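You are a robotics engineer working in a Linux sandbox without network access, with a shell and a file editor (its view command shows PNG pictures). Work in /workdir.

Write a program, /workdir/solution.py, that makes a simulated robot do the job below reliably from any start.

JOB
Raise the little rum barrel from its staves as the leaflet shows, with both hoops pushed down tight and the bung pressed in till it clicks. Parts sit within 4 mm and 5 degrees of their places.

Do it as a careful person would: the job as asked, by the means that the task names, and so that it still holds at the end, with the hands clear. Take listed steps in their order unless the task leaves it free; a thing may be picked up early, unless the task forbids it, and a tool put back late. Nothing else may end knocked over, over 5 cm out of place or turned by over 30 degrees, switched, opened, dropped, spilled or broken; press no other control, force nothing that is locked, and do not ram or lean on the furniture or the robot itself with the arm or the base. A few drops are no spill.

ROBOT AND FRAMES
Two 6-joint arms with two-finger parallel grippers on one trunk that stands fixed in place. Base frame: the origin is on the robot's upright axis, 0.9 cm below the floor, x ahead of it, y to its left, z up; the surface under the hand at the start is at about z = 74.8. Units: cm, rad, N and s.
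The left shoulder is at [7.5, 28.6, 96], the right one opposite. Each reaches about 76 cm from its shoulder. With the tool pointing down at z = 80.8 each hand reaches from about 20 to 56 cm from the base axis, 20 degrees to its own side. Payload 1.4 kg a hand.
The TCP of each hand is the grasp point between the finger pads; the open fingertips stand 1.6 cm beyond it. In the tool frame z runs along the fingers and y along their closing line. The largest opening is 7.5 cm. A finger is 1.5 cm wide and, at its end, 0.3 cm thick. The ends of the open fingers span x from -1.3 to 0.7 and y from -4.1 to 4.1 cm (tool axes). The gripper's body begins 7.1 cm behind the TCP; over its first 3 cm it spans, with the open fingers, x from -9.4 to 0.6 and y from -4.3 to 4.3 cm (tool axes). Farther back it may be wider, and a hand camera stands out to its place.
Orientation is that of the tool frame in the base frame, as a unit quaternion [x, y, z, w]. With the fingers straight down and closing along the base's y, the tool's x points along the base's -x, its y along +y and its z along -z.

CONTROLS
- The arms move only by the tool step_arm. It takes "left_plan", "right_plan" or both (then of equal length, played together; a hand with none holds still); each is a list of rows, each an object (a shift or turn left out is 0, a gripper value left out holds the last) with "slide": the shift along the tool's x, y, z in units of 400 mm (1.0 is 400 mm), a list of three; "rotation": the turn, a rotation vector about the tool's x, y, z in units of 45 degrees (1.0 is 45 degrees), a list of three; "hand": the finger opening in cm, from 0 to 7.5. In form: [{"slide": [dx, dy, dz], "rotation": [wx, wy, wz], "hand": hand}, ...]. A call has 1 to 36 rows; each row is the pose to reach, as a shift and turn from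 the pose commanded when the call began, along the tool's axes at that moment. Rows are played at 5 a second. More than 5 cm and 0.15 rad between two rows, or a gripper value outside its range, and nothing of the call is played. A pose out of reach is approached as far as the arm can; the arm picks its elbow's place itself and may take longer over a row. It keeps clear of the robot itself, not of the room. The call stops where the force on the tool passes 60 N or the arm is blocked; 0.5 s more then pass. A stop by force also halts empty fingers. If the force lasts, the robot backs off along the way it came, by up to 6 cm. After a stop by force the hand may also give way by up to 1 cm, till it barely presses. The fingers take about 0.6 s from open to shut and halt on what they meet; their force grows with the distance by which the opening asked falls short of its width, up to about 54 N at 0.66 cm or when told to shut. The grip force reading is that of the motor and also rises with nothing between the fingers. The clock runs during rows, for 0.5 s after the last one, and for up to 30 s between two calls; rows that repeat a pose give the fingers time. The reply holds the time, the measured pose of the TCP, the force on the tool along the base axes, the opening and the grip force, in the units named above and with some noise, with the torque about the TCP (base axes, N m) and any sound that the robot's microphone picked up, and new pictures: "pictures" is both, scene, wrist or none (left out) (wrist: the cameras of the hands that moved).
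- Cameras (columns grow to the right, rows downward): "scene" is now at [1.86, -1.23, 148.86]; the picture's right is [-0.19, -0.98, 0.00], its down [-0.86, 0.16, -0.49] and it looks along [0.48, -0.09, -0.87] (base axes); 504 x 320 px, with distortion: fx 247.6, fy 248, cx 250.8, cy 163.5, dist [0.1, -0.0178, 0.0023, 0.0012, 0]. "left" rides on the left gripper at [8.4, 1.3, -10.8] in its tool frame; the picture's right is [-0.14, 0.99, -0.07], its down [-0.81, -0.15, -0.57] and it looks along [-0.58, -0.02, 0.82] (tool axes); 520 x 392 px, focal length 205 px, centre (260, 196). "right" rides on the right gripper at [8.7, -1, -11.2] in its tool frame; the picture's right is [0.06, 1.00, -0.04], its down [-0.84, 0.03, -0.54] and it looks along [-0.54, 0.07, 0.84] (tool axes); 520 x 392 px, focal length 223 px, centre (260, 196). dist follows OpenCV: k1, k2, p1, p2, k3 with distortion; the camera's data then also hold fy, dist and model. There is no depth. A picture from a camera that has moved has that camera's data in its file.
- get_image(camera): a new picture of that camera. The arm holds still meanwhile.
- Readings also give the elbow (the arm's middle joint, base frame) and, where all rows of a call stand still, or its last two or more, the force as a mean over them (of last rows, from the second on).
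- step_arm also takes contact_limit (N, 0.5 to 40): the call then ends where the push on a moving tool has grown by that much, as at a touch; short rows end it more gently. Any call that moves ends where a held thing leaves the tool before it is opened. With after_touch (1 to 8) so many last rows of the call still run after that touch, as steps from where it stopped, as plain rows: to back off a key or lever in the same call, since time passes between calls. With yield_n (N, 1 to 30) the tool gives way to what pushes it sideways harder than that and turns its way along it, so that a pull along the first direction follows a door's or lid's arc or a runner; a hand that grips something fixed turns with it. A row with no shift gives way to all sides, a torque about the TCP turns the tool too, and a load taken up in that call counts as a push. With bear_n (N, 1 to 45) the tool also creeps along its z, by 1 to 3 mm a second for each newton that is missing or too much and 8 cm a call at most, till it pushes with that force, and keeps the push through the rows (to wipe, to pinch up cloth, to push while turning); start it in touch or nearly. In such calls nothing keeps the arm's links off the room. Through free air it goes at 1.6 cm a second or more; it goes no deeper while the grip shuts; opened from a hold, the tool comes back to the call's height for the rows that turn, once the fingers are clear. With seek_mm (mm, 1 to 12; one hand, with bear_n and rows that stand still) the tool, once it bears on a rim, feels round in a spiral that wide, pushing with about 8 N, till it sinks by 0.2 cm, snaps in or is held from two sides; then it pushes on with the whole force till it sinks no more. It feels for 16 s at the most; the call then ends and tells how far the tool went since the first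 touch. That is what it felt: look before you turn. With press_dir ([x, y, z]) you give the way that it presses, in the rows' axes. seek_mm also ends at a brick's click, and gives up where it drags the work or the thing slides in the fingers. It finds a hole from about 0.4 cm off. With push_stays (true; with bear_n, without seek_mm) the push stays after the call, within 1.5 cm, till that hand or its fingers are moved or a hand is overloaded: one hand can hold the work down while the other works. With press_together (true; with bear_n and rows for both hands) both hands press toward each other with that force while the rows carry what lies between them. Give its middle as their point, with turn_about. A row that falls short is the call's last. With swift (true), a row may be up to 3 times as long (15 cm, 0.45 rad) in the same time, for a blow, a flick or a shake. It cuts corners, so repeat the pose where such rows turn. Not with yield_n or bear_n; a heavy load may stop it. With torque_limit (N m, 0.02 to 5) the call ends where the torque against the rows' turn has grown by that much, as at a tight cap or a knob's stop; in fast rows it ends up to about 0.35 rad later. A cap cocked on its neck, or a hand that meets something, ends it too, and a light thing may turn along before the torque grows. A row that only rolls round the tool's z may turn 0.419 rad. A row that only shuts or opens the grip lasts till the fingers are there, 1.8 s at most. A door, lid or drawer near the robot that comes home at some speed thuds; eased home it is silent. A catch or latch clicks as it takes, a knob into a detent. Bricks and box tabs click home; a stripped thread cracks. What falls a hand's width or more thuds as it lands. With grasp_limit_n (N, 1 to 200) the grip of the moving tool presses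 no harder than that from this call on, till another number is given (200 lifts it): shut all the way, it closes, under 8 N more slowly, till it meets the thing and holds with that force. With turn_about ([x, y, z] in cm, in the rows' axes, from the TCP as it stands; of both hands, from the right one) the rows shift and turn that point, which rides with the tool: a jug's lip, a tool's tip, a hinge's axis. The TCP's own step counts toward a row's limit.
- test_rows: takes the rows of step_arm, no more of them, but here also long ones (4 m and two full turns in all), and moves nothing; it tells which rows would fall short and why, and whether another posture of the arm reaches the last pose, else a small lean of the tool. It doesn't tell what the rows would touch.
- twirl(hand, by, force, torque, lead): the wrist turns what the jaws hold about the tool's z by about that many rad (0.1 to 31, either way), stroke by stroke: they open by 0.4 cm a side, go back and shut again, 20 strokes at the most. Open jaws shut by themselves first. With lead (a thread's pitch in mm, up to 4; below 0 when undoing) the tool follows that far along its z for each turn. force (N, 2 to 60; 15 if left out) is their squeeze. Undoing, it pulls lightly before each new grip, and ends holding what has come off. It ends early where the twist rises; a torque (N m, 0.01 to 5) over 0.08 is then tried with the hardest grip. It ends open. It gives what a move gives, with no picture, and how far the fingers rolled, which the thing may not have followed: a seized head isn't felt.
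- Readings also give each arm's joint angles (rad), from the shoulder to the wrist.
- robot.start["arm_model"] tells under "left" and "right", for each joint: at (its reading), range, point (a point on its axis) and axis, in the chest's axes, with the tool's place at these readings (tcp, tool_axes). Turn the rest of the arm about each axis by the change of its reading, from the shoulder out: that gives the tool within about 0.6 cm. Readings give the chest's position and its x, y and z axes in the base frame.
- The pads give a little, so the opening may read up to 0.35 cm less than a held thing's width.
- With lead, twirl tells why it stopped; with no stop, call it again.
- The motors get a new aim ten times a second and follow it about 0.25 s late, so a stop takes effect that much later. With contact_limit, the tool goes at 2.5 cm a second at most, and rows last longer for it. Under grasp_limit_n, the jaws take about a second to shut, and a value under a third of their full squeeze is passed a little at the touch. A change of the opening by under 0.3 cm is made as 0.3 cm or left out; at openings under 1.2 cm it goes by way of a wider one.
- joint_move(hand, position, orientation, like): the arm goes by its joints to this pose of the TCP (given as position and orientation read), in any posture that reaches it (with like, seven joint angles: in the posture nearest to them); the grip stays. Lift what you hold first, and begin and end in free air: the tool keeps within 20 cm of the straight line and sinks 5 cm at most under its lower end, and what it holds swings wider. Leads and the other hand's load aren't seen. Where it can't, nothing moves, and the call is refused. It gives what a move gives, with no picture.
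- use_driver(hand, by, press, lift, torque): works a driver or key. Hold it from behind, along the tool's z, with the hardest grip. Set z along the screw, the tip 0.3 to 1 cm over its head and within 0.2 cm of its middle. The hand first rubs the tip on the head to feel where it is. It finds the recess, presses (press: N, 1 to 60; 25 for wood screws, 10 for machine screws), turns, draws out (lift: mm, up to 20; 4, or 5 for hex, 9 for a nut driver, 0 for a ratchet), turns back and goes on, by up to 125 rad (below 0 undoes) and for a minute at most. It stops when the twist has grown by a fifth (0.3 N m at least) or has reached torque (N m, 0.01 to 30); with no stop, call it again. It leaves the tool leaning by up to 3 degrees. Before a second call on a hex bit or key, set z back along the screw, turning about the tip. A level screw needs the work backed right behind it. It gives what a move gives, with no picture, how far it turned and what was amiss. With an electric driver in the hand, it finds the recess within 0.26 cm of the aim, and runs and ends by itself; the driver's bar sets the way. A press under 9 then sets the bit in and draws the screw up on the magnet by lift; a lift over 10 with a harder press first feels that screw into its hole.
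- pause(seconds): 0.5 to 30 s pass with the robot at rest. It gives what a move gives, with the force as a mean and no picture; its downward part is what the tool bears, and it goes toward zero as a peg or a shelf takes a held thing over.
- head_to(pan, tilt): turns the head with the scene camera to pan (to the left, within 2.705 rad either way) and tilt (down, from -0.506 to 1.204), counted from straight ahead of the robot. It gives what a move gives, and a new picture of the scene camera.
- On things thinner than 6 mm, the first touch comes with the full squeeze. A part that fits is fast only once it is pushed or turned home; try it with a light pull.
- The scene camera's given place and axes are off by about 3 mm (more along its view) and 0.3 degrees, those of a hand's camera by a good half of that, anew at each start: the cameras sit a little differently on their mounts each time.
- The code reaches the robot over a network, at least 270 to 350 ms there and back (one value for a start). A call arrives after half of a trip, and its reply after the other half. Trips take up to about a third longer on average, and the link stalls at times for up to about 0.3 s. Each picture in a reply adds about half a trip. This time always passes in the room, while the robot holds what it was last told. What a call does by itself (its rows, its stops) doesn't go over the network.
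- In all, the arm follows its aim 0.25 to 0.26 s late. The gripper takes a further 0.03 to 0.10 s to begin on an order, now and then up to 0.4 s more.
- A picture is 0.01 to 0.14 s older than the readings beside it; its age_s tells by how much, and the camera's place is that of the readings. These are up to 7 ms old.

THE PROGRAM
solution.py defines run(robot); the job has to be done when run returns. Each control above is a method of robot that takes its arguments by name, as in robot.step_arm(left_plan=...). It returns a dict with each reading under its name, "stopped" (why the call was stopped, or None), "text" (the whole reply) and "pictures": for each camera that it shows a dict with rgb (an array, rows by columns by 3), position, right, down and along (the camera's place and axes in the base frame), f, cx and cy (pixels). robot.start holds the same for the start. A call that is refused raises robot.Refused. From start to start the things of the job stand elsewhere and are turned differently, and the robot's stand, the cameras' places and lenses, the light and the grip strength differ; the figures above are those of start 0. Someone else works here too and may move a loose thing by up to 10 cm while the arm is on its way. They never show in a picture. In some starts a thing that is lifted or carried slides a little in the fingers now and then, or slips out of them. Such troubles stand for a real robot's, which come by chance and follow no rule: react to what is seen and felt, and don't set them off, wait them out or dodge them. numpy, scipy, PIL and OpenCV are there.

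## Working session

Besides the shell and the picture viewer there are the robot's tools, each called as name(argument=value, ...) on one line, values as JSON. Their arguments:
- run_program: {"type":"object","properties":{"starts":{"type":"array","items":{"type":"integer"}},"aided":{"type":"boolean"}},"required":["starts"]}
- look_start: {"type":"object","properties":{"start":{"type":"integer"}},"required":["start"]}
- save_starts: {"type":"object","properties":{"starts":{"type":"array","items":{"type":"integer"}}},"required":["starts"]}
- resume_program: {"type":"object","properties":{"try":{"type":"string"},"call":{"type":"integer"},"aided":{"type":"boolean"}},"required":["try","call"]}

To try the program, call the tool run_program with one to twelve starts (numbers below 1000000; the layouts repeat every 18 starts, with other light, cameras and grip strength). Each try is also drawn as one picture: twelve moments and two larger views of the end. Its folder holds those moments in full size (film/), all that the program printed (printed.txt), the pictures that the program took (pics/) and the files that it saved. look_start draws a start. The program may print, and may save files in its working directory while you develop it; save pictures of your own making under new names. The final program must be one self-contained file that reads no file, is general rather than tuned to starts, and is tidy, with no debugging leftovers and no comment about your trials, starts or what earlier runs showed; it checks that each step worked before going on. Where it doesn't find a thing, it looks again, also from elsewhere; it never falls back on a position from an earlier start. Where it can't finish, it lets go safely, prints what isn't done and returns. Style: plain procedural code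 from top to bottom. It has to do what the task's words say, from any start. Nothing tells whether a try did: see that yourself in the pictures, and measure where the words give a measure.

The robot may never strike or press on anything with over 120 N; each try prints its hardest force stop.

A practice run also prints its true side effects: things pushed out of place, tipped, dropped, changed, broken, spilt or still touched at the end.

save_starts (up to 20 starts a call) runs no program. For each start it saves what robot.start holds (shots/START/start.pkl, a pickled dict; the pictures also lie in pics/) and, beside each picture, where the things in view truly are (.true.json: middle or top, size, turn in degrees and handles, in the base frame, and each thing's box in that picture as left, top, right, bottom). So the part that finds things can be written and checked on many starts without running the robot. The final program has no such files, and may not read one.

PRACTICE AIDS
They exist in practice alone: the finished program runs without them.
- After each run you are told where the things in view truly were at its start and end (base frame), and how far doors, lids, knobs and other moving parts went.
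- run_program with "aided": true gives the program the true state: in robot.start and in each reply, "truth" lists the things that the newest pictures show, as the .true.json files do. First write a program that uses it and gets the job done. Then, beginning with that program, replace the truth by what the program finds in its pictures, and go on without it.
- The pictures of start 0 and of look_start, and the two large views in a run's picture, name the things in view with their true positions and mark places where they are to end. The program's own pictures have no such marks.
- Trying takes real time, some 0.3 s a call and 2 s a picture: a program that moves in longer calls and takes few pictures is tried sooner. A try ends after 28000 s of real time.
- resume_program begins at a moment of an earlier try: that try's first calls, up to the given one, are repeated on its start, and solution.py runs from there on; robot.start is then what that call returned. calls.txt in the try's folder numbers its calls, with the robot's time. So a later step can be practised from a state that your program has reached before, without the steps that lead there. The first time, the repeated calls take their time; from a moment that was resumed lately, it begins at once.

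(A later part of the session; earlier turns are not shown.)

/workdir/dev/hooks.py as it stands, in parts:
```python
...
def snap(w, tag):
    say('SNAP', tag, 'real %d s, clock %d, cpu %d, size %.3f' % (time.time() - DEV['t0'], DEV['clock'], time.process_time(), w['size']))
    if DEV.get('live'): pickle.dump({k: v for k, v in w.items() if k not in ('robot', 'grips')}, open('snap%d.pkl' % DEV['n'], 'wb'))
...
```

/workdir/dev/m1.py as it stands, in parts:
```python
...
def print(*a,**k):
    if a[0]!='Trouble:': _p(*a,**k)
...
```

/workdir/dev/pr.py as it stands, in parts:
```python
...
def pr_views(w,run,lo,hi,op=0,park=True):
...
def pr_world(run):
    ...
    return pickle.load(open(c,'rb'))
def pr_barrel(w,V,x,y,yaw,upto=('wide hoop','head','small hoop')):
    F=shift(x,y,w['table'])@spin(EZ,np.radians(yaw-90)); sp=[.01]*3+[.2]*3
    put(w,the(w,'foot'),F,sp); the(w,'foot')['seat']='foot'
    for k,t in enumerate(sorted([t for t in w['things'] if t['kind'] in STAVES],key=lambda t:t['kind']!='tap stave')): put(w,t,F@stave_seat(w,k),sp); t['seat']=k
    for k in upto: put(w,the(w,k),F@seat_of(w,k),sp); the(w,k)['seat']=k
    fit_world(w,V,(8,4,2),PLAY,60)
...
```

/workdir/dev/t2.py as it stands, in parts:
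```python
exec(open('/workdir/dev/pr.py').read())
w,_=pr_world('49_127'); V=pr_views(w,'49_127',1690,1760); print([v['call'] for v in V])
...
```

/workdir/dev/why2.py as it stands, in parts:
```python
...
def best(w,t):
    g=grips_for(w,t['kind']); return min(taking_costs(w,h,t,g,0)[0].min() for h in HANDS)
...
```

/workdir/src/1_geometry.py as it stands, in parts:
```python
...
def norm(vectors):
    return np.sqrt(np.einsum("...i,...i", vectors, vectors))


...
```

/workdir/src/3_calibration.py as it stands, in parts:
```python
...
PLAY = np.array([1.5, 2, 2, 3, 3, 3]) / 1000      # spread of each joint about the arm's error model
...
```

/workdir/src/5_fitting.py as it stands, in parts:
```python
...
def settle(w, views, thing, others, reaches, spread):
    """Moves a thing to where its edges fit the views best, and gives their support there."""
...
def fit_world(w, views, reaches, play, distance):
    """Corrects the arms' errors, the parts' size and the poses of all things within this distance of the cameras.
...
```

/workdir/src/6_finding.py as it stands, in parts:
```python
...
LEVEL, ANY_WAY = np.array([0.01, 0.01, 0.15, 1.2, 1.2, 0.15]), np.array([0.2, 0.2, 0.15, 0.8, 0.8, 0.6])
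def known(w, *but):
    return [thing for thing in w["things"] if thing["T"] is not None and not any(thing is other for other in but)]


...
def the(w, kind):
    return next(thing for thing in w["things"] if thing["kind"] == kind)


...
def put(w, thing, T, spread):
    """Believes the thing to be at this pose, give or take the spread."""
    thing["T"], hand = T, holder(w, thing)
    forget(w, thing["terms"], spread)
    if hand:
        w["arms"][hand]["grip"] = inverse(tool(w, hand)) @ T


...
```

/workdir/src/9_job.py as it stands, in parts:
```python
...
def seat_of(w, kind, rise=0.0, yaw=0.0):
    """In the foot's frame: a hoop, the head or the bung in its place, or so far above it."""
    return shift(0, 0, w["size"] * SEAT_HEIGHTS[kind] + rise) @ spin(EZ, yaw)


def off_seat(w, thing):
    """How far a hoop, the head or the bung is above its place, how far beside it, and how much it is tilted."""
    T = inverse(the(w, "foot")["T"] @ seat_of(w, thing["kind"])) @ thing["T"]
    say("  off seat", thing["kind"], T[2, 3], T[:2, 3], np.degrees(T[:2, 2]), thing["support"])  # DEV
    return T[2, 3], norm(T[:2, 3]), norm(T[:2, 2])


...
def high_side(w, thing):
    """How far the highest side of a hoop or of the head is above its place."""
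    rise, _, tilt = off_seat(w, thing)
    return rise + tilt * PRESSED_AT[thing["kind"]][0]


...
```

View /workdir/pics/m.png

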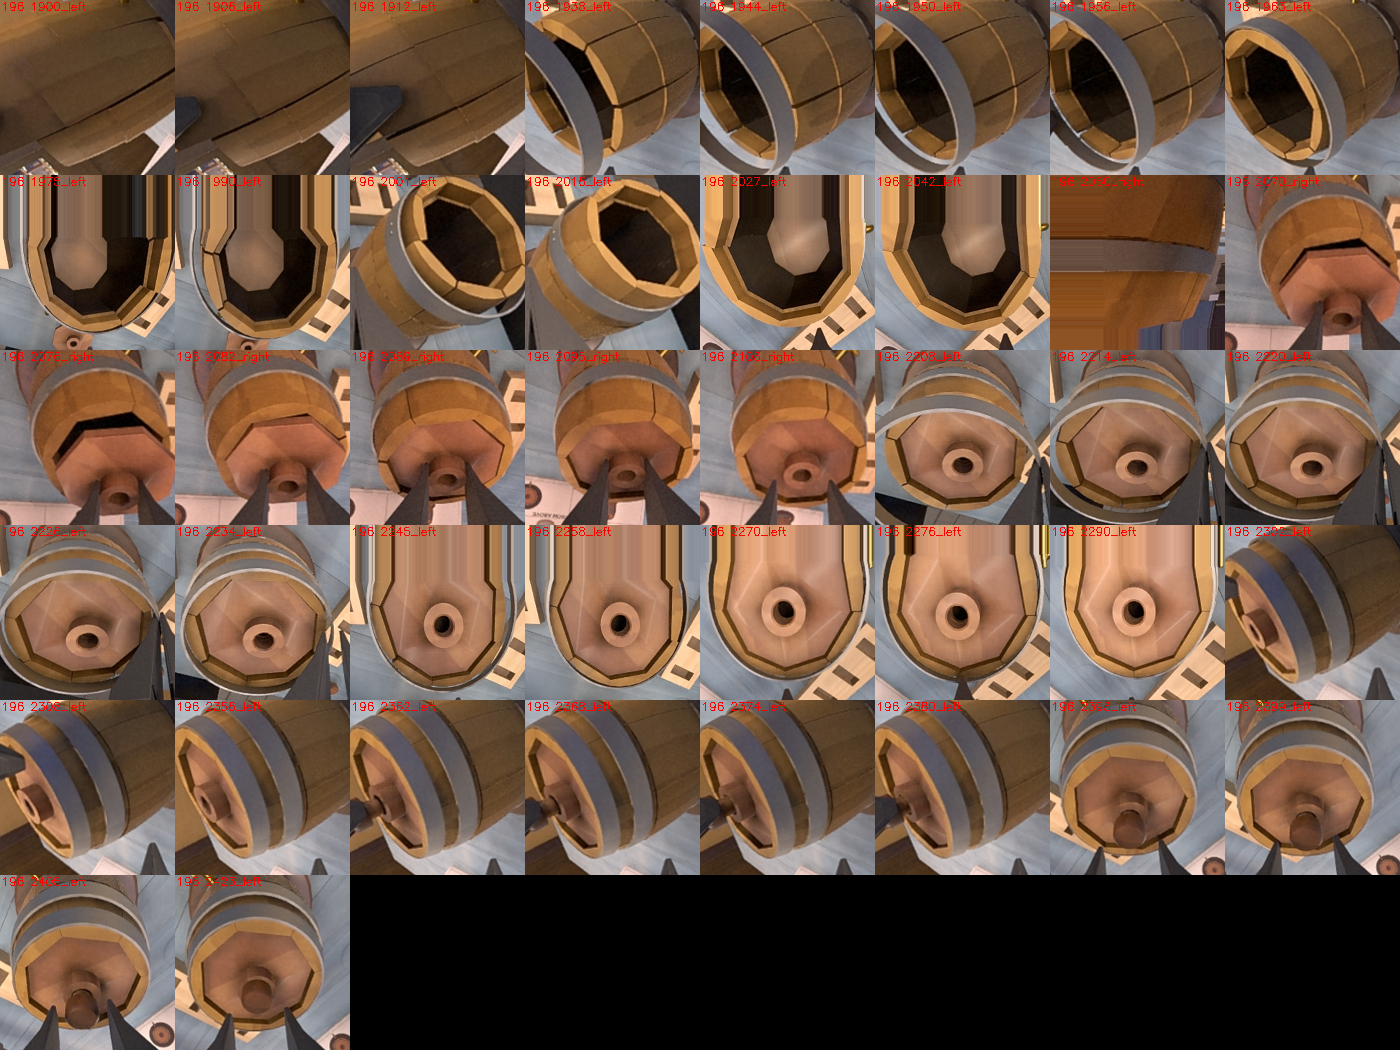

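save_starts(starts=[195,201])

```text
shots/195: start.pkl, pics/000_scene.true.json, pics/000_right.true.json, pics/000_left.true.json
shots/201: start.pkl, pics/000_scene.true.json, pics/000_right.true.json, pics/000_left.true.json
```

```bash
cd /workdir; cat > /tmp/h196.py <<'E'
exec(open('/workdir/dev/pr.py').read())
run=sys.argv[1]; W,V0=pr_world(run)
x,y,yaw,sets={'75_196':(38.2,0,-100,[(2016,2031,0),(2042,2043,0),(2066,2103,1),(2207,2235,1),(2244,2259,2),(2269,2291,2),(2299,2325,2),(2355,2381,2),(2395,2425,2)]),
 '75_195':(42,-1.6,-103,[(1640,1740,2)]),'75_201':(39.5,2.1,7,[(1370,1450,2)])}[run]
for lo,hi,n in sets:
    w=copy.deepcopy(W)
    for k in ('head','small hoop','bung'): the(w,k)['T']=None
    V=[v for v in pr_views(w,run,lo,hi,2.0,False) if norm(v['T'][:2,3]-[x,y])<32]; V=V[-4:]
    pr_barrel(w,V,x,y,yaw,('wide hoop','head','small hoop')[:n+1])
    h=the(w,'wide hoop'); best=[]
    for r in (0,.4,.8):
        g={'kind':'wide hoop','T':the(w,'foot')['T']@seat_of(w,'wide hoop',r)}; s=settle(w,V,g,known(w,h,the(w,'leaflet')),(8,4,2),ANY_WAY/2); best.append((s,r,g['T']))
    put(w,h,max(best)[2],[.04]*3+[.3]*3); fit_world(w,V,(4,2),PLAY/4,42)
    print(run,[v['call'] for v in V],'size %.3f'%w['size'],np.array(off_seat(w,h)),'high %.2f'%high_side(w,h),'sup %.2f/%d'%(h['support'],h['shown']),'foot z %.2f'%(the(w,'foot')['T'][2,3]-w['table']),flush=True)
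E
timeout 80 python /tmp/h196.py 75_196 > /tmp/e1.txt 2>&1 & (timeout 40 python /tmp/h196.py 75_195; timeout 40 python /tmp/h196.py 75_201) > /tmp/e2.txt 2>&1; wait; cat /tmp/e1.txt /tmp/e2.txt
```

```text
0   off seat wide hoop 1.01 [0.02 0.13] [-2.83  7.17] 0.93
0   off seat wide hoop 1.01 [0.02 0.13] [-2.83  7.17] 0.93
75_196 [2027, 2028, 2030, 2031] size 0.994 [1.01 0.13 0.13] high 1.87 sup 0.93/143 foot z 0.16
0   off seat wide hoop -0.18 [-0.23 -0.28] [ 0.94 -2.06] 0.75
0   off seat wide hoop -0.18 [-0.23 -0.28] [ 0.94 -2.06] 0.75
75_196 [2042, 2043] size 0.994 [-0.18  0.37  0.04] high 0.07 sup 0.75/72 foot z 0.28
0   off seat wide hoop 0.46 [ 0.03 -0.03] [-0.49  1.71] 0.87
0   off seat wide hoop 0.46 [ 0.03 -0.03] [-0.49  1.71] 0.87
75_196 [2097, 2098, 2102, 2103] size 0.994 [0.46 0.05 0.03] high 0.66 sup 0.87/359 foot z 0.04
0   off seat wide hoop 0.30 [ 0.15 -0.17] [ 0.01 -0.16] 0.77
0   off seat wide hoop 0.30 [ 0.15 -0.17] [ 0.01 -0.16] 0.77
75_196 [2229, 2230, 2234, 2235] size 0.995 [0.3  0.23 0.  ] high 0.32 sup 0.77/377 foot z 0.11
0   off seat wide hoop 0.47 [ 0.15 -0.03] [-0.02  0.78] 0.83
0   off seat wide hoop 0.47 [ 0.15 -0.03] [-0.02  0.78] 0.83
75_196 [2248, 2249, 2258, 2259] size 0.993 [0.47 0.16 0.01] high 0.56 sup 0.83/197 foot z 0.03
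0   off seat wide hoop -0.30 [ 0.09 -0.26] [2.06 1.22] 0.73
0   off seat wide hoop -0.30 [ 0.09 -0.26] [2.06 1.22] 0.73
75_196 [2279, 2280, 2290, 2291] size 0.992 [-0.3   0.28  0.04] high -0.04 sup 0.73/63 foot z 0.11
0   off seat wide hoop 0.46 [-0.    0.06] [-0.5   0.97] 0.86
0   off seat wide hoop 0.46 [-0.    0.06] [-0.5   0.97] 0.86
75_196 [2308, 2309, 2320, 2321] size 0.994 [0.46 0.06 0.02] high 0.59 sup 0.86/200 foot z 0.02
0   off seat wide hoop 0.47 [0.   0.08] [-0.57  1.35] 0.89
0   off seat wide hoop 0.47 [0.   0.08] [-0.57  1.35] 0.89
75_196 [2377, 2378, 2380, 2381] size 0.994 [0.47 0.08 0.03] high 0.63 sup 0.89/364 foot z 0.03
0   off seat wide hoop 0.44 [ 0.04 -0.03] [-0.19  0.34] 0.83
0   off seat wide hoop 0.44 [ 0.04 -0.03] [-0.19  0.34] 0.83
75_196 [2408, 2409, 2423, 2424] size 0.994 [0.44 0.05 0.01] high 0.48 sup 0.83/367 foot z 0.01
0   off seat wide hoop 0.01 [-0.11 -0.05] [ 0.13 -0.45] 0.84
0   off seat wide hoop 0.01 [-0.11 -0.05] [ 0.13 -0.45] 0.84
75_195 [1713, 1714, 1729, 1730] size 0.989 [0.01 0.12 0.01] high 0.06 sup 0.84/338 foot z 0.04
0   off seat wide hoop -0.03 [-0.02  0.06] [-0.96  0.13] 0.88
0   off seat wide hoop -0.03 [-0.02  0.06] [-0.96  0.13] 0.88
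75_201 [1417, 1418, 1433, 1434] size 0.998 [-0.03  0.07  0.02] high 0.07 sup 0.88/320 foot z 0.05
```

save_starts(starts=[200])

```text
shots/200: start.pkl, pics/000_scene.true.json, pics/000_right.true.json, pics/000_left.true.json
```

```bash
cd /workdir; ls; ls src dev; cat build.sh; cmp solution.py final075.py; wc -l solution.py final076.py
```

```text
__pycache__
build.sh
dev
final049.py
final056.py
final058.py
final067.py
final072.py
final075.py
final076.py
pics
runs
shots
solution.py
src
src_bak037
src_bak039
src_bak040
src_bak043
src_bak044
src_bak047
src_bak048
src_bak049
src_bak057
src_bak058
src_bak067
src_bak075
start0
tab.py
dev:
2_shapes_param.txt
__pycache__
a1.py
a10.py
a11.py
a2.py
a3.py
a4.py
a5.py
a6.py
a7.py
a8.py
a9.py
all.sh
at.py
b1.py
b128.pkl
b2.py
b3.py
b4.py
b5.py
bfit.py
bg.py
choose.py
cr.py
det.sh
e1.py
e2.py
ed.py
exp.py
f1.py
fitm.py
g1.py
g2.py
g3.py
grip.py
heel.py
hooks.py
hp.sh
hs.py
kin.py
ld.py
lk.py
m1.py
mock.py
mont.py
mv.py
plan.py
pr.py
pv.py
r1.py
r2.py
r3.py
r3_old.py
r4.py
r5.py
r6.py
r7.py
reach.py
s.sh
sfm.py
shoves.py
st.sh
t1.py
t2.py
t20.py
t21.py
t22.py
t23.py
t24.py
t25.py
t3.py
t30.py
t4.py
t5.py
t6.py
t7.py
t8.py
takes.py
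takes2.py
takes3.py
tips.py
tr.py
unused.py
why.py
why2.py
wig.py
wrap.py
x0.py

src:
1_geometry.py
2_shapes.py
3_calibration.py
4_vision.py
5_fitting.py
6_finding.py
7_moving.py
8_taking.py
9_job.py
#!/bin/sh
# build.sh [final] [extra dev file]
cd /workdir
if [ "$1" = final ]; then cat src/*.py | grep -v '# DEV' > solution.py
else cat src/*.py dev/hooks.py $1 > solution.py; fi
python3 -m py_compile solution.py
  2693 solution.py
  2704 final076.py
  5397 total
```

```bash
cd /workdir; grep -n "def fit_hoop" -A140 final076.py | head -260
```

```text
2499:def fit_hoop(w, kind):
2500-    """Lays a hoop over the staves and drives it down, side after side."""
2501-    foot, thing, pressed, berth = the(w, "foot"), the(w, kind), [], 0.35 * (kind == "wide hoop")
2502-    if holder(w, thing) or off_seat(w, thing)[1] > 1.5 or riding(w, thing) and at_hand(w, thing):
2503-        places = shift(0, 0, w["size"] * BARREL_TOP - 0.5) @ spin(EZ, np.arange(0, 6.2, 0.26))
2504-        hand, _, place = bring(w, [thing], places, BARREL_TOP * EZ)
2505-        for height, within in ((1.6, 0.3), (0.8, 0.12), (0.3, 0.3), (0, 0.4)):
2506-            steer(w, hand, foot, shift(0, 0, height) @ place, HANDS, within, 3)
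2507-        for push in (4, 8, 12) if kind == "small hoop" else ():
2508-            if high_side(w, thing) > 1.0:      # any deeper, the inner finger would be wedged against the staves
2509-                work_in(w, hand, -push * EZ, *place @ SPIRAL[:None if riding(w, thing) else 1])
2510-        let_go(w, hand)
2511-        find_on_barrel(w, thing)
2512-    while len(pressed) < 3 or high_side(w, thing) > 0.3:
2513-        if len(pressed) >= (3 if riding(w, thing) else 12):
2514-            raise RuntimeError("the %s would not go down" % kind)
2515-        before = high_side(w, thing)
2516-        barely_on = before > 2 * STRIDES[kind]      # a full press would cock it, or wedge the fingers against a stave
2517-        short = press(w, thing, 25 if len(pressed) < 5 else 38, pressed, berth, before - STRIDES[kind] if barely_on else -0.7)
2518-        if high_side(w, thing) > max(before - 0.4, 1.5):
2519-            berth += 0.15 if short > 2.8 else -0.1
2520-    thing["seat"] = kind
2521-
2522-
2523-def work_in(w, hand, push, *places):
2524-    """Moves what the hand holds over these places while it pushes so, all in the foot's frame, and looks."""
2525-    foot = the(w, "foot")["T"]
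2526-    bear(w, hand, foot[:3, :3] @ push, *foot @ places @ inverse(w["arms"][hand]["grip"]))
2527-    check_hold(w, hand)
2528-    look(w, *HANDS)
2529-
2530-
2531-def fit_head(w):
2532-    """Dips one edge of the head between the staves, slides it home against them, and levels it onto their ledge."""
2533-    foot, thing, pressed = the(w, "foot"), the(w, "head"), []
2534-    if holder(w, thing) or abs(off_seat(w, thing)[0]) > 0.9 or high_side(w, thing) > 1.2:
2535-        hand, _, seat = bring(w, [thing], seat_of(w, "head", 0, np.arange(8) * EIGHTH), BARREL_TOP * EZ)
2536-        steer(w, hand, foot, seat @ shift(-0.6, 0, 2.7) @ spin(EY, HEAD_DIP), HANDS, 0.15, 3)
2537-        steer(w, hand, foot, seat @ shift(-0.6, 0, 1.9) @ spin(EY, HEAD_DIP), HANDS, 0.25, 2)
2538-        work_in(w, hand, -3 * EZ, seat @ shift(-0.6) @ spin(EY, HEAD_DIP))
2539-        wiggle = shift(0, 0.3 * np.array([0, 1, -1, 1, -1, 0])) @ spin(EZ, 0.04 * np.array([0, 1, 1, -1, -1, 0]))
2540-        for side_push, tilt in [*zip(*grid([1.0, 1.7, 2.4], [HEAD_DIP, 0.12])), (0.35, 0.05), (0, 0)]:
2541-            if side_push <= 1 or off_seat(w, thing)[0] > 0.8:      # harder only while its other edge rests on the staves' tops
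2542-                work_in(w, hand, side_push * seat[:3, 0] - 4 * EZ, *seat @ shift(2 * tilt) @ wiggle @ spin(EY, tilt))
2543-        for push in (6, 9, 12):
2544-            if off_seat(w, thing)[0] > 0.3:
2545-                work_in(w, hand, -push * EZ, *seat @ SPIRAL)
2546-        work_in(w, hand, -EZ, seat)
2547-        let_go(w, hand)
2548-        find_on_barrel(w, thing)
2549-    for _ in range(3):
2550-        rise, aside, tilt = off_seat(w, thing)
2551-        if rise + 4 * tilt < 0.35 and aside < 0.5:
2552-            thing["seat"] = "head"
2553-            return
2554-        press(w, thing, 15, pressed)
2555-    raise RuntimeError("the head would not go in")
2556-
2557-
2558-def insert_bung(w):
2559-    """Feels the bung into the head's hole, and pushes it in till it stands there."""
2560-    foot, thing = the(w, "foot"), the(w, "bung")
2561-    hand, _, seat = bring(w, [thing], seat_of(w, "bung", 1.0, np.arange(0, 6.2, 0.26)), BARREL_TOP * EZ)
2562-    for height, within in ((1.4, 0.2), (0.6, 0.08), (0.2, 0.2)):
2563-        seat[:2, 3] = apply(inverse(foot["T"]) @ the(w, "head")["T"], 2.2 * EZ)[:2]
2564-        steer(w, hand, foot, shift(0, 0, height) @ seat, HANDS, within, 3)
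2565-    w["clicked"] = False
2566-    for push in (3, 4, 6, 8):
2567-        work_in(w, hand, -push * EZ, *seat @ SPIRAL[:1 if push == 3 else None])
2568-        if off_seat(w, thing)[0] < 1.2 * w["size"] and norm((inverse(foot["T"] @ seat) @ thing["T"])[:2, 3]) < 0.25:
2569-            break
2570-    else:
2571-        raise RuntimeError("the bung did not find its hole")
2572-    for push in (9, 13):
2573-        work_in(w, hand, -push * EZ, seat)
2574-    let_go(w, hand)
2575-    find_on_barrel(w, thing)
2576-
2577-
2578-def drive_bung(w):
2579-    """Grips the standing bung high on its cap, with the wrist right above it, sets it straight and pushes till it clicks."""
2580-    foot, thing, options = the(w, "foot"), the(w, "bung"), []
2581-    grips = grip_family(np.tile(2.6 * w["size"] * EZ, (24, 1)), spin(EZ, np.arange(24) * np.pi / 24) @ END_FOR_END,
2582-                        np.arange(-0.6, 0.65, 0.06), [0.65], 2.52 * w["size"])
2583-    now = inverse(foot["T"]) @ thing["T"]
2584-    straight = shift(*apply(now, EZ) - EZ) @ spin(EZ, yaw_of(now))
2585-    for hand in HANDS:
2586-        costs, q = reach_costs(w, hand, 0.03, *(foot["T"] @ T @ grips["T"] for T in (straight, now, shift(0, 0, 2.4) @ now)))
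2587-        leads = np.array([strain(w, hand, posture, -BUNG_FORCE * EZ) for posture in q])
2588-        centres, radii = arm_balls(hand, q + leads, 3)
2589-        costs += 20 * norm(leads[:, 3:]) + 10 * (-joint_room(q + leads)).clip(0)
2590-        costs += 0.3 * (radii - body_gaps(centres)).max(1, initial=0)
2591-        options.append((costs.min(), hand, costs.argmin()))
2592-    cost, hand, number = min(options)
2593-    if np.isinf(cost):
2594-        return
2595-    grip = grips["T"][number]
2596-    take_posts(w, hand, shift(0, 0, 2.4) @ now @ grip, now @ grip, BARREL_TOP * EZ, 0 * EX, 3.8)
2597-    steer(w, hand, thing, shift(0, 0, 1.5) @ grip, HANDS, 0.25, 2)
2598-    steer(w, hand, thing, grip, HANDS, 0.12, 3)
2599-    close_on(w, hand, thing, grips, number)
2600-    place = foot["T"] @ straight @ inverse(w["arms"][hand]["grip"])
2601-    for push in range(BUNG_FORCE % 5, BUNG_FORCE + 1, 5):
2602-        if w["clicked"] or not attempt(w, push_down, hand, place, push):
2603-            break
2604-    if not holder(w, thing):
2605-        raise RuntimeError("the bung got out of the grip")
2606-    let_go(w, hand, 1.0)
2607-    find_on_barrel(w, thing)
2608-
2609-
2610-def bung_home(w):
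2611-    return w["clicked"] and off_seat(w, the(w, "bung"))[0] < 0.45
2612-
2613-
2614-def fit_bung(w):
2615-    """Sets the bung in and pushes it home: in a grip and, where that slides on it, with the fingertips on its top."""
2616-    thing, pressed = the(w, "bung"), []
2617-    if holder(w, thing) or max(off_seat(w, thing) / np.array([1.5, 0.5, 0.25])) > 1:
2618-        insert_bung(w)
2619-    for number in range(5):
2620-        if bung_home(w):
2621-            break
2622-        if number < 2 or off_seat(w, thing)[2] > 0.15:
2623-            drive_bung(w)
2624-        else:
2625-            press(w, thing, BUNG_FORCE, pressed)
2626-    if not bung_home(w):
2627-        raise RuntimeError("the bung did not click home")
2628-    thing["seat"] = "bung"
2629-
2630-
2631-def withdraw(w, hand):
2632-    """Backs the hand off the straight way that gives it the most air, and parks it."""
2633-    if w["arms"][hand]["push"].any():
2634-        ease_off(w, hand)
2635-    scene, start = scene_for(w, hand), tool(w, hand)
2636-    if clearance(scene, joints(w, hand))[0] < 1:
2637-        ways = unit(np.array([EZ, -start[:3, 2], EZ - start[:3, 2], EZ - EX]))
2638-        q = joints_for(hand, shift(*np.transpose(np.arange(1, 6)[:, None, None] * ways)) @ start)
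2639-        q = q.clip(JOINT_LOW + scene["misread"], JOINT_HIGH + scene["misread"])
```

```bash
cd /workdir; sed -n 2640,2704p final076.py; diff final075.py final076.py; grep -n "def press" -A62 final076.py; grep -n "def find_on_barrel" -A28 final076.py; grep -n "def high_side" -A10 final076.py
```

```text
        follow(w, hand, q[clearance(scene, q).reshape(len(ways), -1).clip(max=1).sum(1).argmax()])
    park(w, hand)


def lay_aside(w, keep=(), anyhow=False):
    """Empties the hands of all but these things; anyhow, as they hang in the fingers."""
    for arm in w["arms"].values():
        if arm["held"] and not any(arm["held"] is thing for thing in keep):
            turn = (spin(EY, np.pi - 0.5) @ arm["grip"])[:3, :3] if anyhow else None
            set_down(w, arm["held"], free_places(w, arm["held"], site_of(w), turn))


def recover(w, kind, troubles):
    """Before a step that needs such a part: clears the hands away, and looks for what is missing or may have moved."""
    for hand in sorted(HANDS, key=lambda hand: bool(w["arms"][hand]["held"])):
        withdraw(w, hand)
    if troubles % 3 == 0 < troubles:
        lay_aside(w, (), troubles > 3)
    unsought = any(thing["T"] is None and thing["sought"] < 2 for thing in w["things"])
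    if unsought or troubles % 2 == 0 < troubles or the(w, "foot")["T"] is None or not loose(w, kind):
        look_around(w)
    if not loose(w, kind) and steps_left(w)[0][1] == kind:
        raise RuntimeError("no %s was found" % kind)


def steps_left(w):
    """The steps still to do, in the leaflet's order: what each is called, the part that it needs, and how it is done."""
    steps = {"foot": ("foot", "foot", ready_foot)}
    steps |= {slot: ("stave %d" % (slot + 1), STAVES[slot == 0], raise_stave, slot) for slot in range(8)}
    for kind, *how in (("wide hoop", fit_hoop, "wide hoop"), ("head", fit_head),
                       ("small hoop", fit_hoop, "small hoop"), ("bung", fit_bung)):
        steps[kind] = (kind, kind, *how)
    return [step for seat, step in steps.items() if not any(thing["seat"] == seat for thing in w["things"])]


def attempt(w, step, *details):
    """Tells whether the step went through without a trouble."""
    try:
        step(w, *details)
    except Exception as trouble:
        print("Trouble:", trouble)
        return False
    return True


def build(w):
    """Does the steps in their order. A step that runs into trouble is begun anew from what is then seen."""
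    troubles = 0
    for _ in range(45):
        if not steps_left(w) or troubles > MOST_TROUBLES[steps_left(w)[0][1]]:
            return
        name, kind, *how = steps_left(w)[0]
        done = attempt(w, recover, kind, troubles) and steps_left(w)[0][0] == name and attempt(w, *how)
        troubles = 0 if done else troubles + 1


def run(robot):
    w = new_world(robot)
    if any(attempt(w, get_bearings) for _ in range(3)):
        build(w)
        any(attempt(w, lay_aside, (), number > 0) for number in range(4))
        for hand in HANDS * 2:
            attempt(w, withdraw, hand)
    if steps_left(w):
        print("Not done:", ", ".join(step[0] for step in steps_left(w)))
1139,1140c1139,1142
<     """Whether this is a stave that the wide hoop holds in its place."""
<     return thing["kind"] in STAVES and None not in (thing["seat"], the(w, "foot")["seat"], the(w, "wide hoop")["seat"])
---
>     """Whether this is a stave in its slot with the wide hoop around it."""
>     hoop = the(w, "wide hoop")
>     around = hoop["T"] is not None and aloft(w, hoop["T"]) and not holder(w, hoop)
>     return around and thing["kind"] in STAVES and None not in (thing["seat"], the(w, "foot")["seat"])
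2136a2139
>     expect_staves_shifted(w)
2420a2424,2430
> def expect_staves_shifted(w):
>     """The wide hoop shifts the staves on its way down, so till it is home they are fitted anew from their places in the foot."""
>     for thing in known(w):
>         if hooped(w, thing) and the(w, "wide hoop")["seat"] is None:
>             put(w, thing, the(w, "foot")["T"] @ stave_seat(w, thing["seat"]), [0.02] * 3 + [0.2] * 3)
> 
> 
2422a2433
>     expect_staves_shifted(w)
2158:def press_flat(w, hand):
2159-    """Presses the gripped foot on the table and slackens the grip by degrees, so that it settles before it is let go."""
2160-    bear(w, hand, -8 * EZ, tool(w, hand))
2161-    set_fingers(w, hand, 0, HALF_SQUEEZE)
2162-    ease_off(w, hand)
2163-    for squeeze in (8, 3):
2164-        set_fingers(w, hand, 0, squeeze)
2165-
2166-
2167-def slide_foot(w, site, turns=(0,)):
2168-    """Slides the foot by its band along the table to a site, and turns it by one of these angles on the way.
2169-    Where the band runs across the way, it stays loose between the fingers, so that the foot keeps flat."""
2170-    foot, grips, options = the(w, "foot"), grips_for(w, "foot"), []
2171-    shares, way = np.linspace(0, 1, 8), site - foot["T"][:2, 3]
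2172-    ways = shift(*np.outer(way, shares))[:, None] @ foot["T"] @ spin(EZ, np.outer(shares, turns))
2173-    leading = unit((foot["T"] @ grips["T"] @ shift(0, 0, FINGERTIP) - foot["T"])[:, :2, 3]) @ unit(way)
2174-    slack = abs(leading) > 0.9
2175-    for hand in HANDS:
2176-        q, room = postures(w, hand, ways[:, None] @ grips["T"][:, None])
2177-        room = room[1:].min(0) * (abs(np.diff(q, axis=0)).max((0, -1)) < 0.5)
2178-        onward = np.where(room.max(1) > 0.03, 0.1 / room.max(1).clip(0.03), np.inf)
2179-        onward += np.where(slack, 20 * (1 - abs(leading)) - leading, 9)
2180-        scene = scene_for(w, hand, 1.5, [foot], alone=True)
2181-        for stage in q[1::2, np.arange(len(room)), room.argmax(1)]:
2182-            onward = with_air(scene, stage, onward, 0.3)
2183-        costs, openings = taking_costs(w, hand, foot, grips, onward)
2184-        options.append((costs.min(), hand, costs.argmin(), openings[costs.argmin()], room[costs.argmin()].argmax()))
2185-    cost, hand, number, opening, turn = min(options)
2186-    if np.isinf(cost):
2187-        free_up(w, foot, site)
2188-        raise RuntimeError("no hand could slide the foot")
2189-    approach(w, hand, foot, grips["T"][number], opening)
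2190-    if slack[number]:
2191-        set_fingers(w, hand, LOOSE_GRIP)
2192-        w["arms"][hand].update(held=foot, width=LOOSE_GRIP)
2193-        put(w, foot, shift(*-0.75 * LOOSE_GRIP * unit(way)) @ foot["T"], [0.06] * 3 + [0.3] * 3)
2194-    else:
2195-        close_on(w, hand, foot, grips, number)
2196-    try:
2197-        poses = ways[:, turn] @ inverse(w["arms"][hand]["grip"])
2198-        glide(w, hand, *poses, step=0.4)
2199-        for pull in np.arange(1, 9):      # the soft arm stays behind by the foot's friction
2200-            if (poses[-1] - tool(w, hand))[:2, 3] @ unit(way) > 0.5:
2201-                glide(w, hand, poses[-1], step=0.4, push=pull * np.r_[unit(way), 0])
2202-        if not slack[number]:
2203-            steer(w, hand, {"T": pose()}, ways[-1, turn], [hand], 0.7, 2, 2)
2204-            press_flat(w, hand)
2205-    finally:
2206-        if holder(w, foot):
2207-            let_go(w, hand, 1.3)
2208-    tips = shift(*apply(foot["T"] @ grips["T"][number], FINGERTIP * EZ))
2209-    relocate(w, foot, tips @ spin(EZ, np.array([0, 0.15, -0.15, 0.3, -0.3])) @ inverse(tips) @ foot["T"], hand)
2210-    park(w, hand)
2211-    confirm(w, foot)
2212-
2213-
2214-def place_foot(w):
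2215-    """Stands the foot where the hands reach all round it, with nothing lying on it."""
2216-    foot, sites = the(w, "foot"), np.transpose(grid(np.arange(30, 50.1, 1.0), np.arange(-16, 16.1, 1.0)))
2217-    awkward = site_costs(w, sites) + 99 * (inside_table(w, sites) < 10)
2218-    for _ in range(10):
2219-        others, here = known(w, foot), foot["T"][:2, 3]
2220-        gaps = np.array([plan_of(w, [other]).query(np.linspace(here, sites, 6))[0] - 8.3 * w["size"] for other in others])
--
2466:def press(w, thing, force, pressed, berth=0.0, enough=-0.7):
2467-    """Presses a part down with the shut fingertips, and notes the side. Gives how far short of its place the tips stayed.
2468-    It ends early when that is down to enough."""
2469-    foot = the(w, "foot")
2470-    hand, place, side = plan_press(w, thing, pressed, berth)
2471-    pressed.append(side)
2472-    take_posts(w, hand, shift(*3.5 * EZ + 1.2 * side) @ place, place, place[:3, 3] * [0.5, 0.5, 1] - 2 * EZ, side, 0)
2473-    steer(w, hand, foot, shift(*1.8 * EZ + 0.5 * side) @ place, HANDS, 0.25, 2)
2474-    steer(w, hand, foot, shift(0, 0, 0.7) @ place, HANDS, 0.15, 3, 1)
2475-    glide(w, hand, foot["T"] @ shift(0, 0, -0.3) @ place, step=0.3)
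2476-    for push in (2, 4, 6, 9, *range(force % 6 + 12, force + 1, 6)):
2477-        push_down(w, hand, foot["T"] @ place, push)
2478-        tip = apply(inverse(foot["T"] @ seat_of(w, thing["kind"])) @ tool(w, hand), FINGERTIP * EZ)
2479-        short = tip[2] - w["size"] * PRESSED_AT[thing["kind"]][1] + FLEX * push
2480-        if short < enough or w["clicked"] and thing["kind"] == "bung":
2481-            break
2482-    ease_off(w, hand)
2483-    glide(w, hand, shift(0, 0, 4) @ tool(w, hand))
2484-    find_on_barrel(w, thing)
2485-    return short
2486-
2487-
2488-def high_side(w, thing):
2489-    """How far the highest side of a hoop or of the head is above its place."""
2490-    rise, _, tilt = off_seat(w, thing)
2491-    return rise + tilt * PRESSED_AT[thing["kind"]][0]
2492-
2493-
2494-def riding(w, hoop):
2495-    """Whether a side of the hoop rests on the staves' tops."""
2496-    return high_side(w, hoop) > w["size"] * (BARREL_TOP - SEAT_HEIGHTS[hoop["kind"]]) - 0.15
2497-
2498-
2499-def fit_hoop(w, kind):
2500-    """Lays a hoop over the staves and drives it down, side after side."""
2501-    foot, thing, pressed, berth = the(w, "foot"), the(w, kind), [], 0.35 * (kind == "wide hoop")
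2502-    if holder(w, thing) or off_seat(w, thing)[1] > 1.5 or riding(w, thing) and at_hand(w, thing):
2503-        places = shift(0, 0, w["size"] * BARREL_TOP - 0.5) @ spin(EZ, np.arange(0, 6.2, 0.26))
2504-        hand, _, place = bring(w, [thing], places, BARREL_TOP * EZ)
2505-        for height, within in ((1.6, 0.3), (0.8, 0.12), (0.3, 0.3), (0, 0.4)):
2506-            steer(w, hand, foot, shift(0, 0, height) @ place, HANDS, within, 3)
2507-        for push in (4, 8, 12) if kind == "small hoop" else ():
2508-            if high_side(w, thing) > 1.0:      # any deeper, the inner finger would be wedged against the staves
2509-                work_in(w, hand, -push * EZ, *place @ SPIRAL[:None if riding(w, thing) else 1])
2510-        let_go(w, hand)
2511-        find_on_barrel(w, thing)
2512-    while len(pressed) < 3 or high_side(w, thing) > 0.3:
2513-        if len(pressed) >= (3 if riding(w, thing) else 12):
2514-            raise RuntimeError("the %s would not go down" % kind)
2515-        before = high_side(w, thing)
2516-        barely_on = before > 2 * STRIDES[kind]      # a full press would cock it, or wedge the fingers against a stave
2517-        short = press(w, thing, 25 if len(pressed) < 5 else 38, pressed, berth, before - STRIDES[kind] if barely_on else -0.7)
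2518-        if high_side(w, thing) > max(before - 0.4, 1.5):
2519-            berth += 0.15 if short > 2.8 else -0.1
2520-    thing["seat"] = kind
2521-
2522-
2523-def work_in(w, hand, push, *places):
2524-    """Moves what the hand holds over these places while it pushes so, all in the foot's frame, and looks."""
2525-    foot = the(w, "foot")["T"]
2526-    bear(w, hand, foot[:3, :3] @ push, *foot @ places @ inverse(w["arms"][hand]["grip"]))
2527-    check_hold(w, hand)
2528-    look(w, *HANDS)
2431:def find_on_barrel(w, thing):
2432-    """Finds a part that may have sunk or tilted on its way down to its place."""
2433-    expect_staves_shifted(w)
2434-    relocate(w, thing, [thing["T"], *on_the_way_down(w, thing["kind"], off_seat(w, thing)[0], thing["T"])], *HANDS)
2435-    confirm(w, thing, 0.45 if thing["kind"] in HOOPS else 0.35)
2436-
2437-
2438-def plan_press(w, thing, pressed, berth):
2439-    """The hand and its pose, in the foot's frame, for pressing a part where it stands high, away from the sides just pressed.
2440-    Near the staves' tops the fingers keep further out by the berth. On the bung they stand as square as they can."""
2441-    foot, (radius, height) = the(w, "foot")["T"], w["size"] * np.array(PRESSED_AT[thing["kind"]])
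2442-    bearing, lean, slant, yaw = grid(np.arange(0, 6.2, 0.26), [-0.1, 0, 0.1, 0.2], np.arange(-0.45, 0.5, 0.15),
2443-                                     np.arange(-0.9, 1, 0.3))
2444-    out = spin(EZ, bearing)[:, :3, 0]
2445-    now = inverse(foot) @ thing["T"]
2446-    spots = now[:3, 3] + height * now[:3, 2] + radius * (out - np.outer(out @ now[:3, 2], now[:3, 2]))
2447-    spots += out * np.interp(w["size"] * BARREL_TOP - spots[:, 2:], [0.8, 2.3], [berth, 0])
2448-    turns = spin(EZ, bearing) @ spin(EY, np.pi + lean) @ spin(EX, slant) @ spin(EZ, yaw)
2449-    tools = shift(*spots.T) @ turns @ shift(0, 0, -FINGERTIP)
2450-    used = sum(weight * out @ side for weight, side in zip((0.6, 0.4), pressed[::-1]))
2451-    own = 3 * abs(lean - 0.03) + 4 * slant ** 2 + 0.7 * yaw ** 2 + (used - 5 * spots[:, 2]) / (np.ptp(spots[:, 2]) + 0.4)
2452-    if thing["kind"] == "bung":
2453-        own = abs(tools[:, 2, :2]) @ [30, 10] + w["dice"].uniform(0, len(pressed), len(tools))
2454-        tools = tools @ shift(*np.clip(tools[:, 2, :2] * [3, 1], -0.5, 0.5).T)
2455-    options = []
2456-    for hand in HANDS:
2457-        costs, q = reach_costs(w, hand, 0.06, *(foot @ shift(0, 0, up) @ tools for up in (0, -1.5, 3)))
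2458-        costs = with_air(scene_for(w, hand, 0, [thing], alone=True), q, costs + own, -0.6)
2459-        options.append((costs.min(), hand, tools[costs.argmin()], out[costs.argmin()]))
2488:def high_side(w, thing):
2489-    """How far the highest side of a hoop or of the head is above its place."""
2490-    rise, _, tilt = off_seat(w, thing)
2491-    return rise + tilt * PRESSED_AT[thing["kind"]][0]
2492-
2493-
2494-def riding(w, hoop):
2495-    """Whether a side of the hoop rests on the staves' tops."""
2496-    return high_side(w, hoop) > w["size"] * (BARREL_TOP - SEAT_HEIGHTS[hoop["kind"]]) - 0.15
2497-
2498-
```

```bash
cd /workdir; cat /tmp/h196.py; ls runs | tail -12; ls runs/*75_196* | head; nproc
```

```text
exec(open('/workdir/dev/pr.py').read())
run=sys.argv[1]; W,V0=pr_world(run)
x,y,yaw,sets={'75_196':(38.2,0,-100,[(2016,2031,0),(2042,2043,0),(2066,2103,1),(2207,2235,1),(2244,2259,2),(2269,2291,2),(2299,2325,2),(2355,2381,2),(2395,2425,2)]),
 '75_195':(42,-1.6,-103,[(1640,1740,2)]),'75_201':(39.5,2.1,7,[(1370,1450,2)])}[run]
for lo,hi,n in sets:
    w=copy.deepcopy(W)
    for k in ('head','small hoop','bung'): the(w,k)['T']=None
    V=[v for v in pr_views(w,run,lo,hi,2.0,False) if norm(v['T'][:2,3]-[x,y])<32]; V=V[-4:]
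    pr_barrel(w,V,x,y,yaw,('wide hoop','head','small hoop')[:n+1])
    h=the(w,'wide hoop'); best=[]
    for r in (0,.4,.8):
        g={'kind':'wide hoop','T':the(w,'foot')['T']@seat_of(w,'wide hoop',r)}; s=settle(w,V,g,known(w,h,the(w,'leaflet')),(8,4,2),ANY_WAY/2); best.append((s,r,g['T']))
    put(w,h,max(best)[2],[.04]*3+[.3]*3); fit_world(w,V,(4,2),PLAY/4,42)
    print(run,[v['call'] for v in V],'size %.3f'%w['size'],np.array(off_seat(w,h)),'high %.2f'%high_side(w,h),'sup %.2f/%d'%(h['support'],h['shown']),'foot z %.2f'%(the(w,'foot')['T'][2,3]-w['table']),flush=True)
073_start188
074_start188
075_start194
075_start195
075_start196
075_start197
075_start198
075_start199
075_start200
075_start201
075_start202
075_start203
2ls: cannot access 'runs/*75_196*': No such file or directory
```

```bash
cd /workdir; ls runs/075_start196; wc -l runs/075_start196/calls.txt; sed -n 2025,2050p runs/075_start196/calls.txt | cut -c1-160; grep -n "def confirm" -A26 final076.py; grep -n "def relocate" -A22 final076.py; grep -n "^STRIDES\|^PRESSED_AT\|^MOST_TROUBLES" -A1 final076.py; grep -n '"shown"' final076.py
```

```text
calls.txt
film
film.png
pics
printed.txt
solution.py
2350 runs/075_start196/calls.txt
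2025 4383.8 s step_arm
2026 4384.1 s get_image
2027 4384.6 s get_image
2028 4390.1 s step_arm
2029 4391.1 s joint_move
2030 4398.1 s step_arm
2031 4399.2 s joint_move
2032 4405.4 s step_arm
2033 4406.5 s joint_move
2034 4406.8 s get_image
2035 4408.9 s step_arm
2036 4409.3 s get_image
2037 4410.9 s step_arm
2038 4411.2 s get_image
2039 4412.5 s step_arm
2040 4412.8 s get_image
2041 4415.8 s step_arm
2042 4417.0 s step_arm
2043 4419.6 s step_arm
2044 4420.0 s get_image
2045 4424.0 s step_arm
2046 4425.1 s joint_move
2047 4429.7 s step_arm
2048 4430.8 s joint_move
2049 4435.2 s step_arm
2050 4436.3 s joint_move
1654:def confirm(w, thing, least=0.45):
1655-    """Makes sure that the last look bore out the belief about a thing."""
1656-    if thing["shown"] > 25 and thing["support"] < least:
1657-        give_up_on(w, thing, "the %s is not where it was thought to be" % thing["kind"])
1658-
1659-
1660-def close_on(w, hand, thing, grips, number):
1661-    """Shuts the fingers on a thing, at first with less than their full force, and checks its width between them.
1662-    A stave's slanting edges are felt for most lightly, since a hard squeeze beside them would flip it."""
1663-    arm, width = w["arms"][hand], grips["width"][number]
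1664-    before, least = arm["opening"], max(width - 0.55, 0.08)
1665-    for squeeze in (LIGHT_SQUEEZE if width > 4 else HALF_SQUEEZE, FULL_SQUEEZE):
1666-        if arm["opening"] > least and not attempt(w, set_fingers, hand, 0, squeeze):
1667-            set_fingers(w, hand, 0, squeeze)
1668-    if not least < arm["opening"] < width + 0.4:
1669-        set_fingers(w, hand, before)
1670-        glide(w, hand, tool(w, hand) @ shift(0, 0, -STAND_OFF))
1671-        give_up_on(w, thing, "the %s hand missed its grip on the %s" % (hand, thing["kind"]))
1672-    giver = holder(w, thing)
1673-    if giver:
1674-        w["arms"][giver]["held"] = None
1675-    arm.update(held=thing, width=width, meant=inverse(grips["held"][number]))
1676-    if grips["slide"][number]:
1677-        put(w, thing, tool(w, hand) @ inverse(grips["held"][number]), [0.15] * 3 + [0.6] * 3)
1678-    else:
1679-        off_centre = (inverse(tool(w, hand)) @ thing["T"] @ grips["T"][number])[1, 3]
1680-        put(w, thing, shift(*-off_centre * tool(w, hand)[:3, 1]) @ thing["T"], [0.06] * 3 + [0.3] * 3)
1725:def relocate(w, thing, guesses, *eyes):
1726-    """Finds a thing that may have jumped to near any of these poses, the likeliest first.
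1727-    The less of a held thing is in view, the better any pose but the first has to fit."""
1728-    views, found = [picture(w, hand) for hand in eyes], []
1729-    others = [other for other in known(w, thing, the(w, "leaflet")) if any(in_sight(view, other, 42) for view in views)]
1730-    for T in guesses:
1731-        guess = {"kind": thing["kind"], "T": T}
1732-        share = settle(w, views, guess, others, (14, 8, 4, 2), ANY_WAY / 2)
1733-        found.append((share - bool(found and holder(w, thing)) * chance_fit(guess), guess["T"]))
1734-        share, T = max(found, key=lambda pair: pair[0])
1735-        if share > 0.85 - 0.004 * len(found):
1736-            break
1737-    put(w, thing, T if share > 0.5 else thing["T"], [0.04] * 3 + [0.3] * 3)
1738-    fit_world(w, views, (6, 4, 2), PLAY / 4, 42)
1739-    return views
1740-
1741-
1742-def slipped(w, thing):
1743-    """Poses that a held thing may have got to by sliding or turning in the fingers, since the last look or since it was taken."""
1744-    hand = holder(w, thing)
1745-    starts = [w["arms"][hand]["grip"], w["arms"][hand]["meant"]] * 50
1746-    scales = np.interp(np.arange(100), [0, 15, 45, 100], [0, 1.5, 1.5, 3.5])
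1747-    slips = w["dice"].normal(0, [0.12, 0.2, 0.06, 0.5, 0.1, 0.5], (100, 6)) * scales[:, None]
2097:MOST_TROUBLES = dict.fromkeys(SHAPES, 11) | {"head": 5}
2098-BARREL_TOP = GROOVE_HEIGHT + 2 * STAVE_END
--
2100:PRESSED_AT = {"wide hoop": (6.35, 1.76), "head": (3.0, 0.78), "small hoop": (5.45, 1.48), "bung": (0, 2.8)}     # radius, height
2101:STRIDES = {"wide hoop": 0.9, "small hoop": 0.45}      # how far a hoop that is barely on is pressed at a time
2102-LOOSE_GRIP = 0.8
720:    first, share, thing["shown"] = thing["T"], 0.0, 0
729:        thing["T"], thing["shown"], share = nudged(thing["T"], change), len(fits), support(found["plain"], fits)
771:            thing["shown"], thing["support"] = 0, 0.0
788:            thing["shown"], thing["support"] = its.sum(), support(found["plain"][its], fits[its])
1154:            if keenness < 2 and thing["support"] < least and thing["shown"] > 40 and not (holder(w, thing) or hooped(w, thing)):
1656:    if thing["shown"] > 25 and thing["support"] < least:
1692:    if thing["shown"] < 45:
1722:    return 1.25 / np.sqrt(thing["shown"] + 1)
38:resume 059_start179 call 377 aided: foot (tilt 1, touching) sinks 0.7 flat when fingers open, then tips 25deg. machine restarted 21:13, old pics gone
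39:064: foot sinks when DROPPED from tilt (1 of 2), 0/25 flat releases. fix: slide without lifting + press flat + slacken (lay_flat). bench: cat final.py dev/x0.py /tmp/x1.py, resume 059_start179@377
```

```bash
cd /workdir; grep -n '\["seat"\]' final076.py | cut -c1-190; stat -c '%y %n' runs/075_start196/pics/* | sed -n '1p;$p'; ls -ld --time-style=full-iso runs/07[2-5]*
```

```text
757:    drift, barrel = np.zeros(count), [thing["terms"][0] for thing in known(w) if thing["seat"] is not None]
786:            its = np.isin(found["owner"], barrel if thing["seat"] == "foot" else thing["terms"][0])
818:    return [thing for thing in known(w) if thing["kind"] in kinds and thing["seat"] is None]
959:             "foot": stave_seat(w, np.arange(0, 8, 0.5 if the(w, "foot")["seat"] is None else 1), lean=0.02)}
1142:    return around and thing["kind"] in STAVES and None not in (thing["seat"], the(w, "foot")["seat"])
1152:            built_in = thing["seat"] is not None or aloft(w, thing["T"])
1649:    if not holder(w, thing) and (thing["seat"] is None or sum(part["seat"] is not None for part in w["things"]) < 4):
2310:    foot["seat"] = "foot"
2327:            leading = thing["kind"] == "tap stave" and foot["seat"] is None
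2331:            thing["seat"] = int(miss.argmin()) if miss.min() < 0.65 and thing["T"][2, 2] > 0.97 else None
2332:            if leading and thing["seat"] == 0:
2391:    if thing["seat"] != slot:
2427:        if hooped(w, thing) and the(w, "wide hoop")["seat"] is None:
2428:            put(w, thing, the(w, "foot")["T"] @ stave_seat(w, thing["seat"]), [0.02] * 3 + [0.2] * 3)
2520:    thing["seat"] = kind
2552:            thing["seat"] = "head"
2628:    thing["seat"] = "bung"
2672:    return [step for seat, step in steps.items() if not any(thing["seat"] == seat for thing in w["things"])]
1970-01-01 00:00:00.000000000 +0000 runs/075_start196/pics/000_left.json
1970-01-01 00:00:00.000000000 +0000 runs/075_start196/pics/997_right.png
drwxr-xr-x 4 agent agent 4096 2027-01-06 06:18:21.242006051 +0000 runs/072_start188
drwxr-xr-x 4 agent agent 4096 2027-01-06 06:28:05.286030685 +0000 runs/073_start188
drwxr-xr-x 4 agent agent 4096 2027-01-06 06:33:26.918044251 +0000 runs/074_start188
drwxr-xr-x 4 agent agent 4096 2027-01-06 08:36:36.398355927 +0000 runs/075_start194
drwxr-xr-x 4 agent agent 4096 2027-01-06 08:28:09.994334568 +0000 runs/075_start195
drwxr-xr-x 4 agent agent 4096 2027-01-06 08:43:18.570372890 +0000 runs/075_start196
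drwxr-xr-x 4 agent agent 4096 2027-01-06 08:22:00.678318991 +0000 runs/075_start197
drwxr-xr-x 4 agent agent 4096 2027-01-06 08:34:11.122349800 +0000 runs/075_start198
drwxr-xr-x 4 agent agent 4096 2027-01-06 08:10:31.642289928 +0000 runs/075_start199
drwxr-xr-x 4 agent agent 4096 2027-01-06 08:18:39.298310497 +0000 runs/075_start200
drwxr-xr-x 4 agent agent 4096 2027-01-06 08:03:26.654272003 +0000 runs/075_start201
drwxr-xr-x 4 agent agent 4096 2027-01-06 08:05:56.186278310 +0000 runs/075_start202
drwxr-xr-x 4 agent agent 4096 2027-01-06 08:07:32.362282367 +0000 runs/075_start203
```

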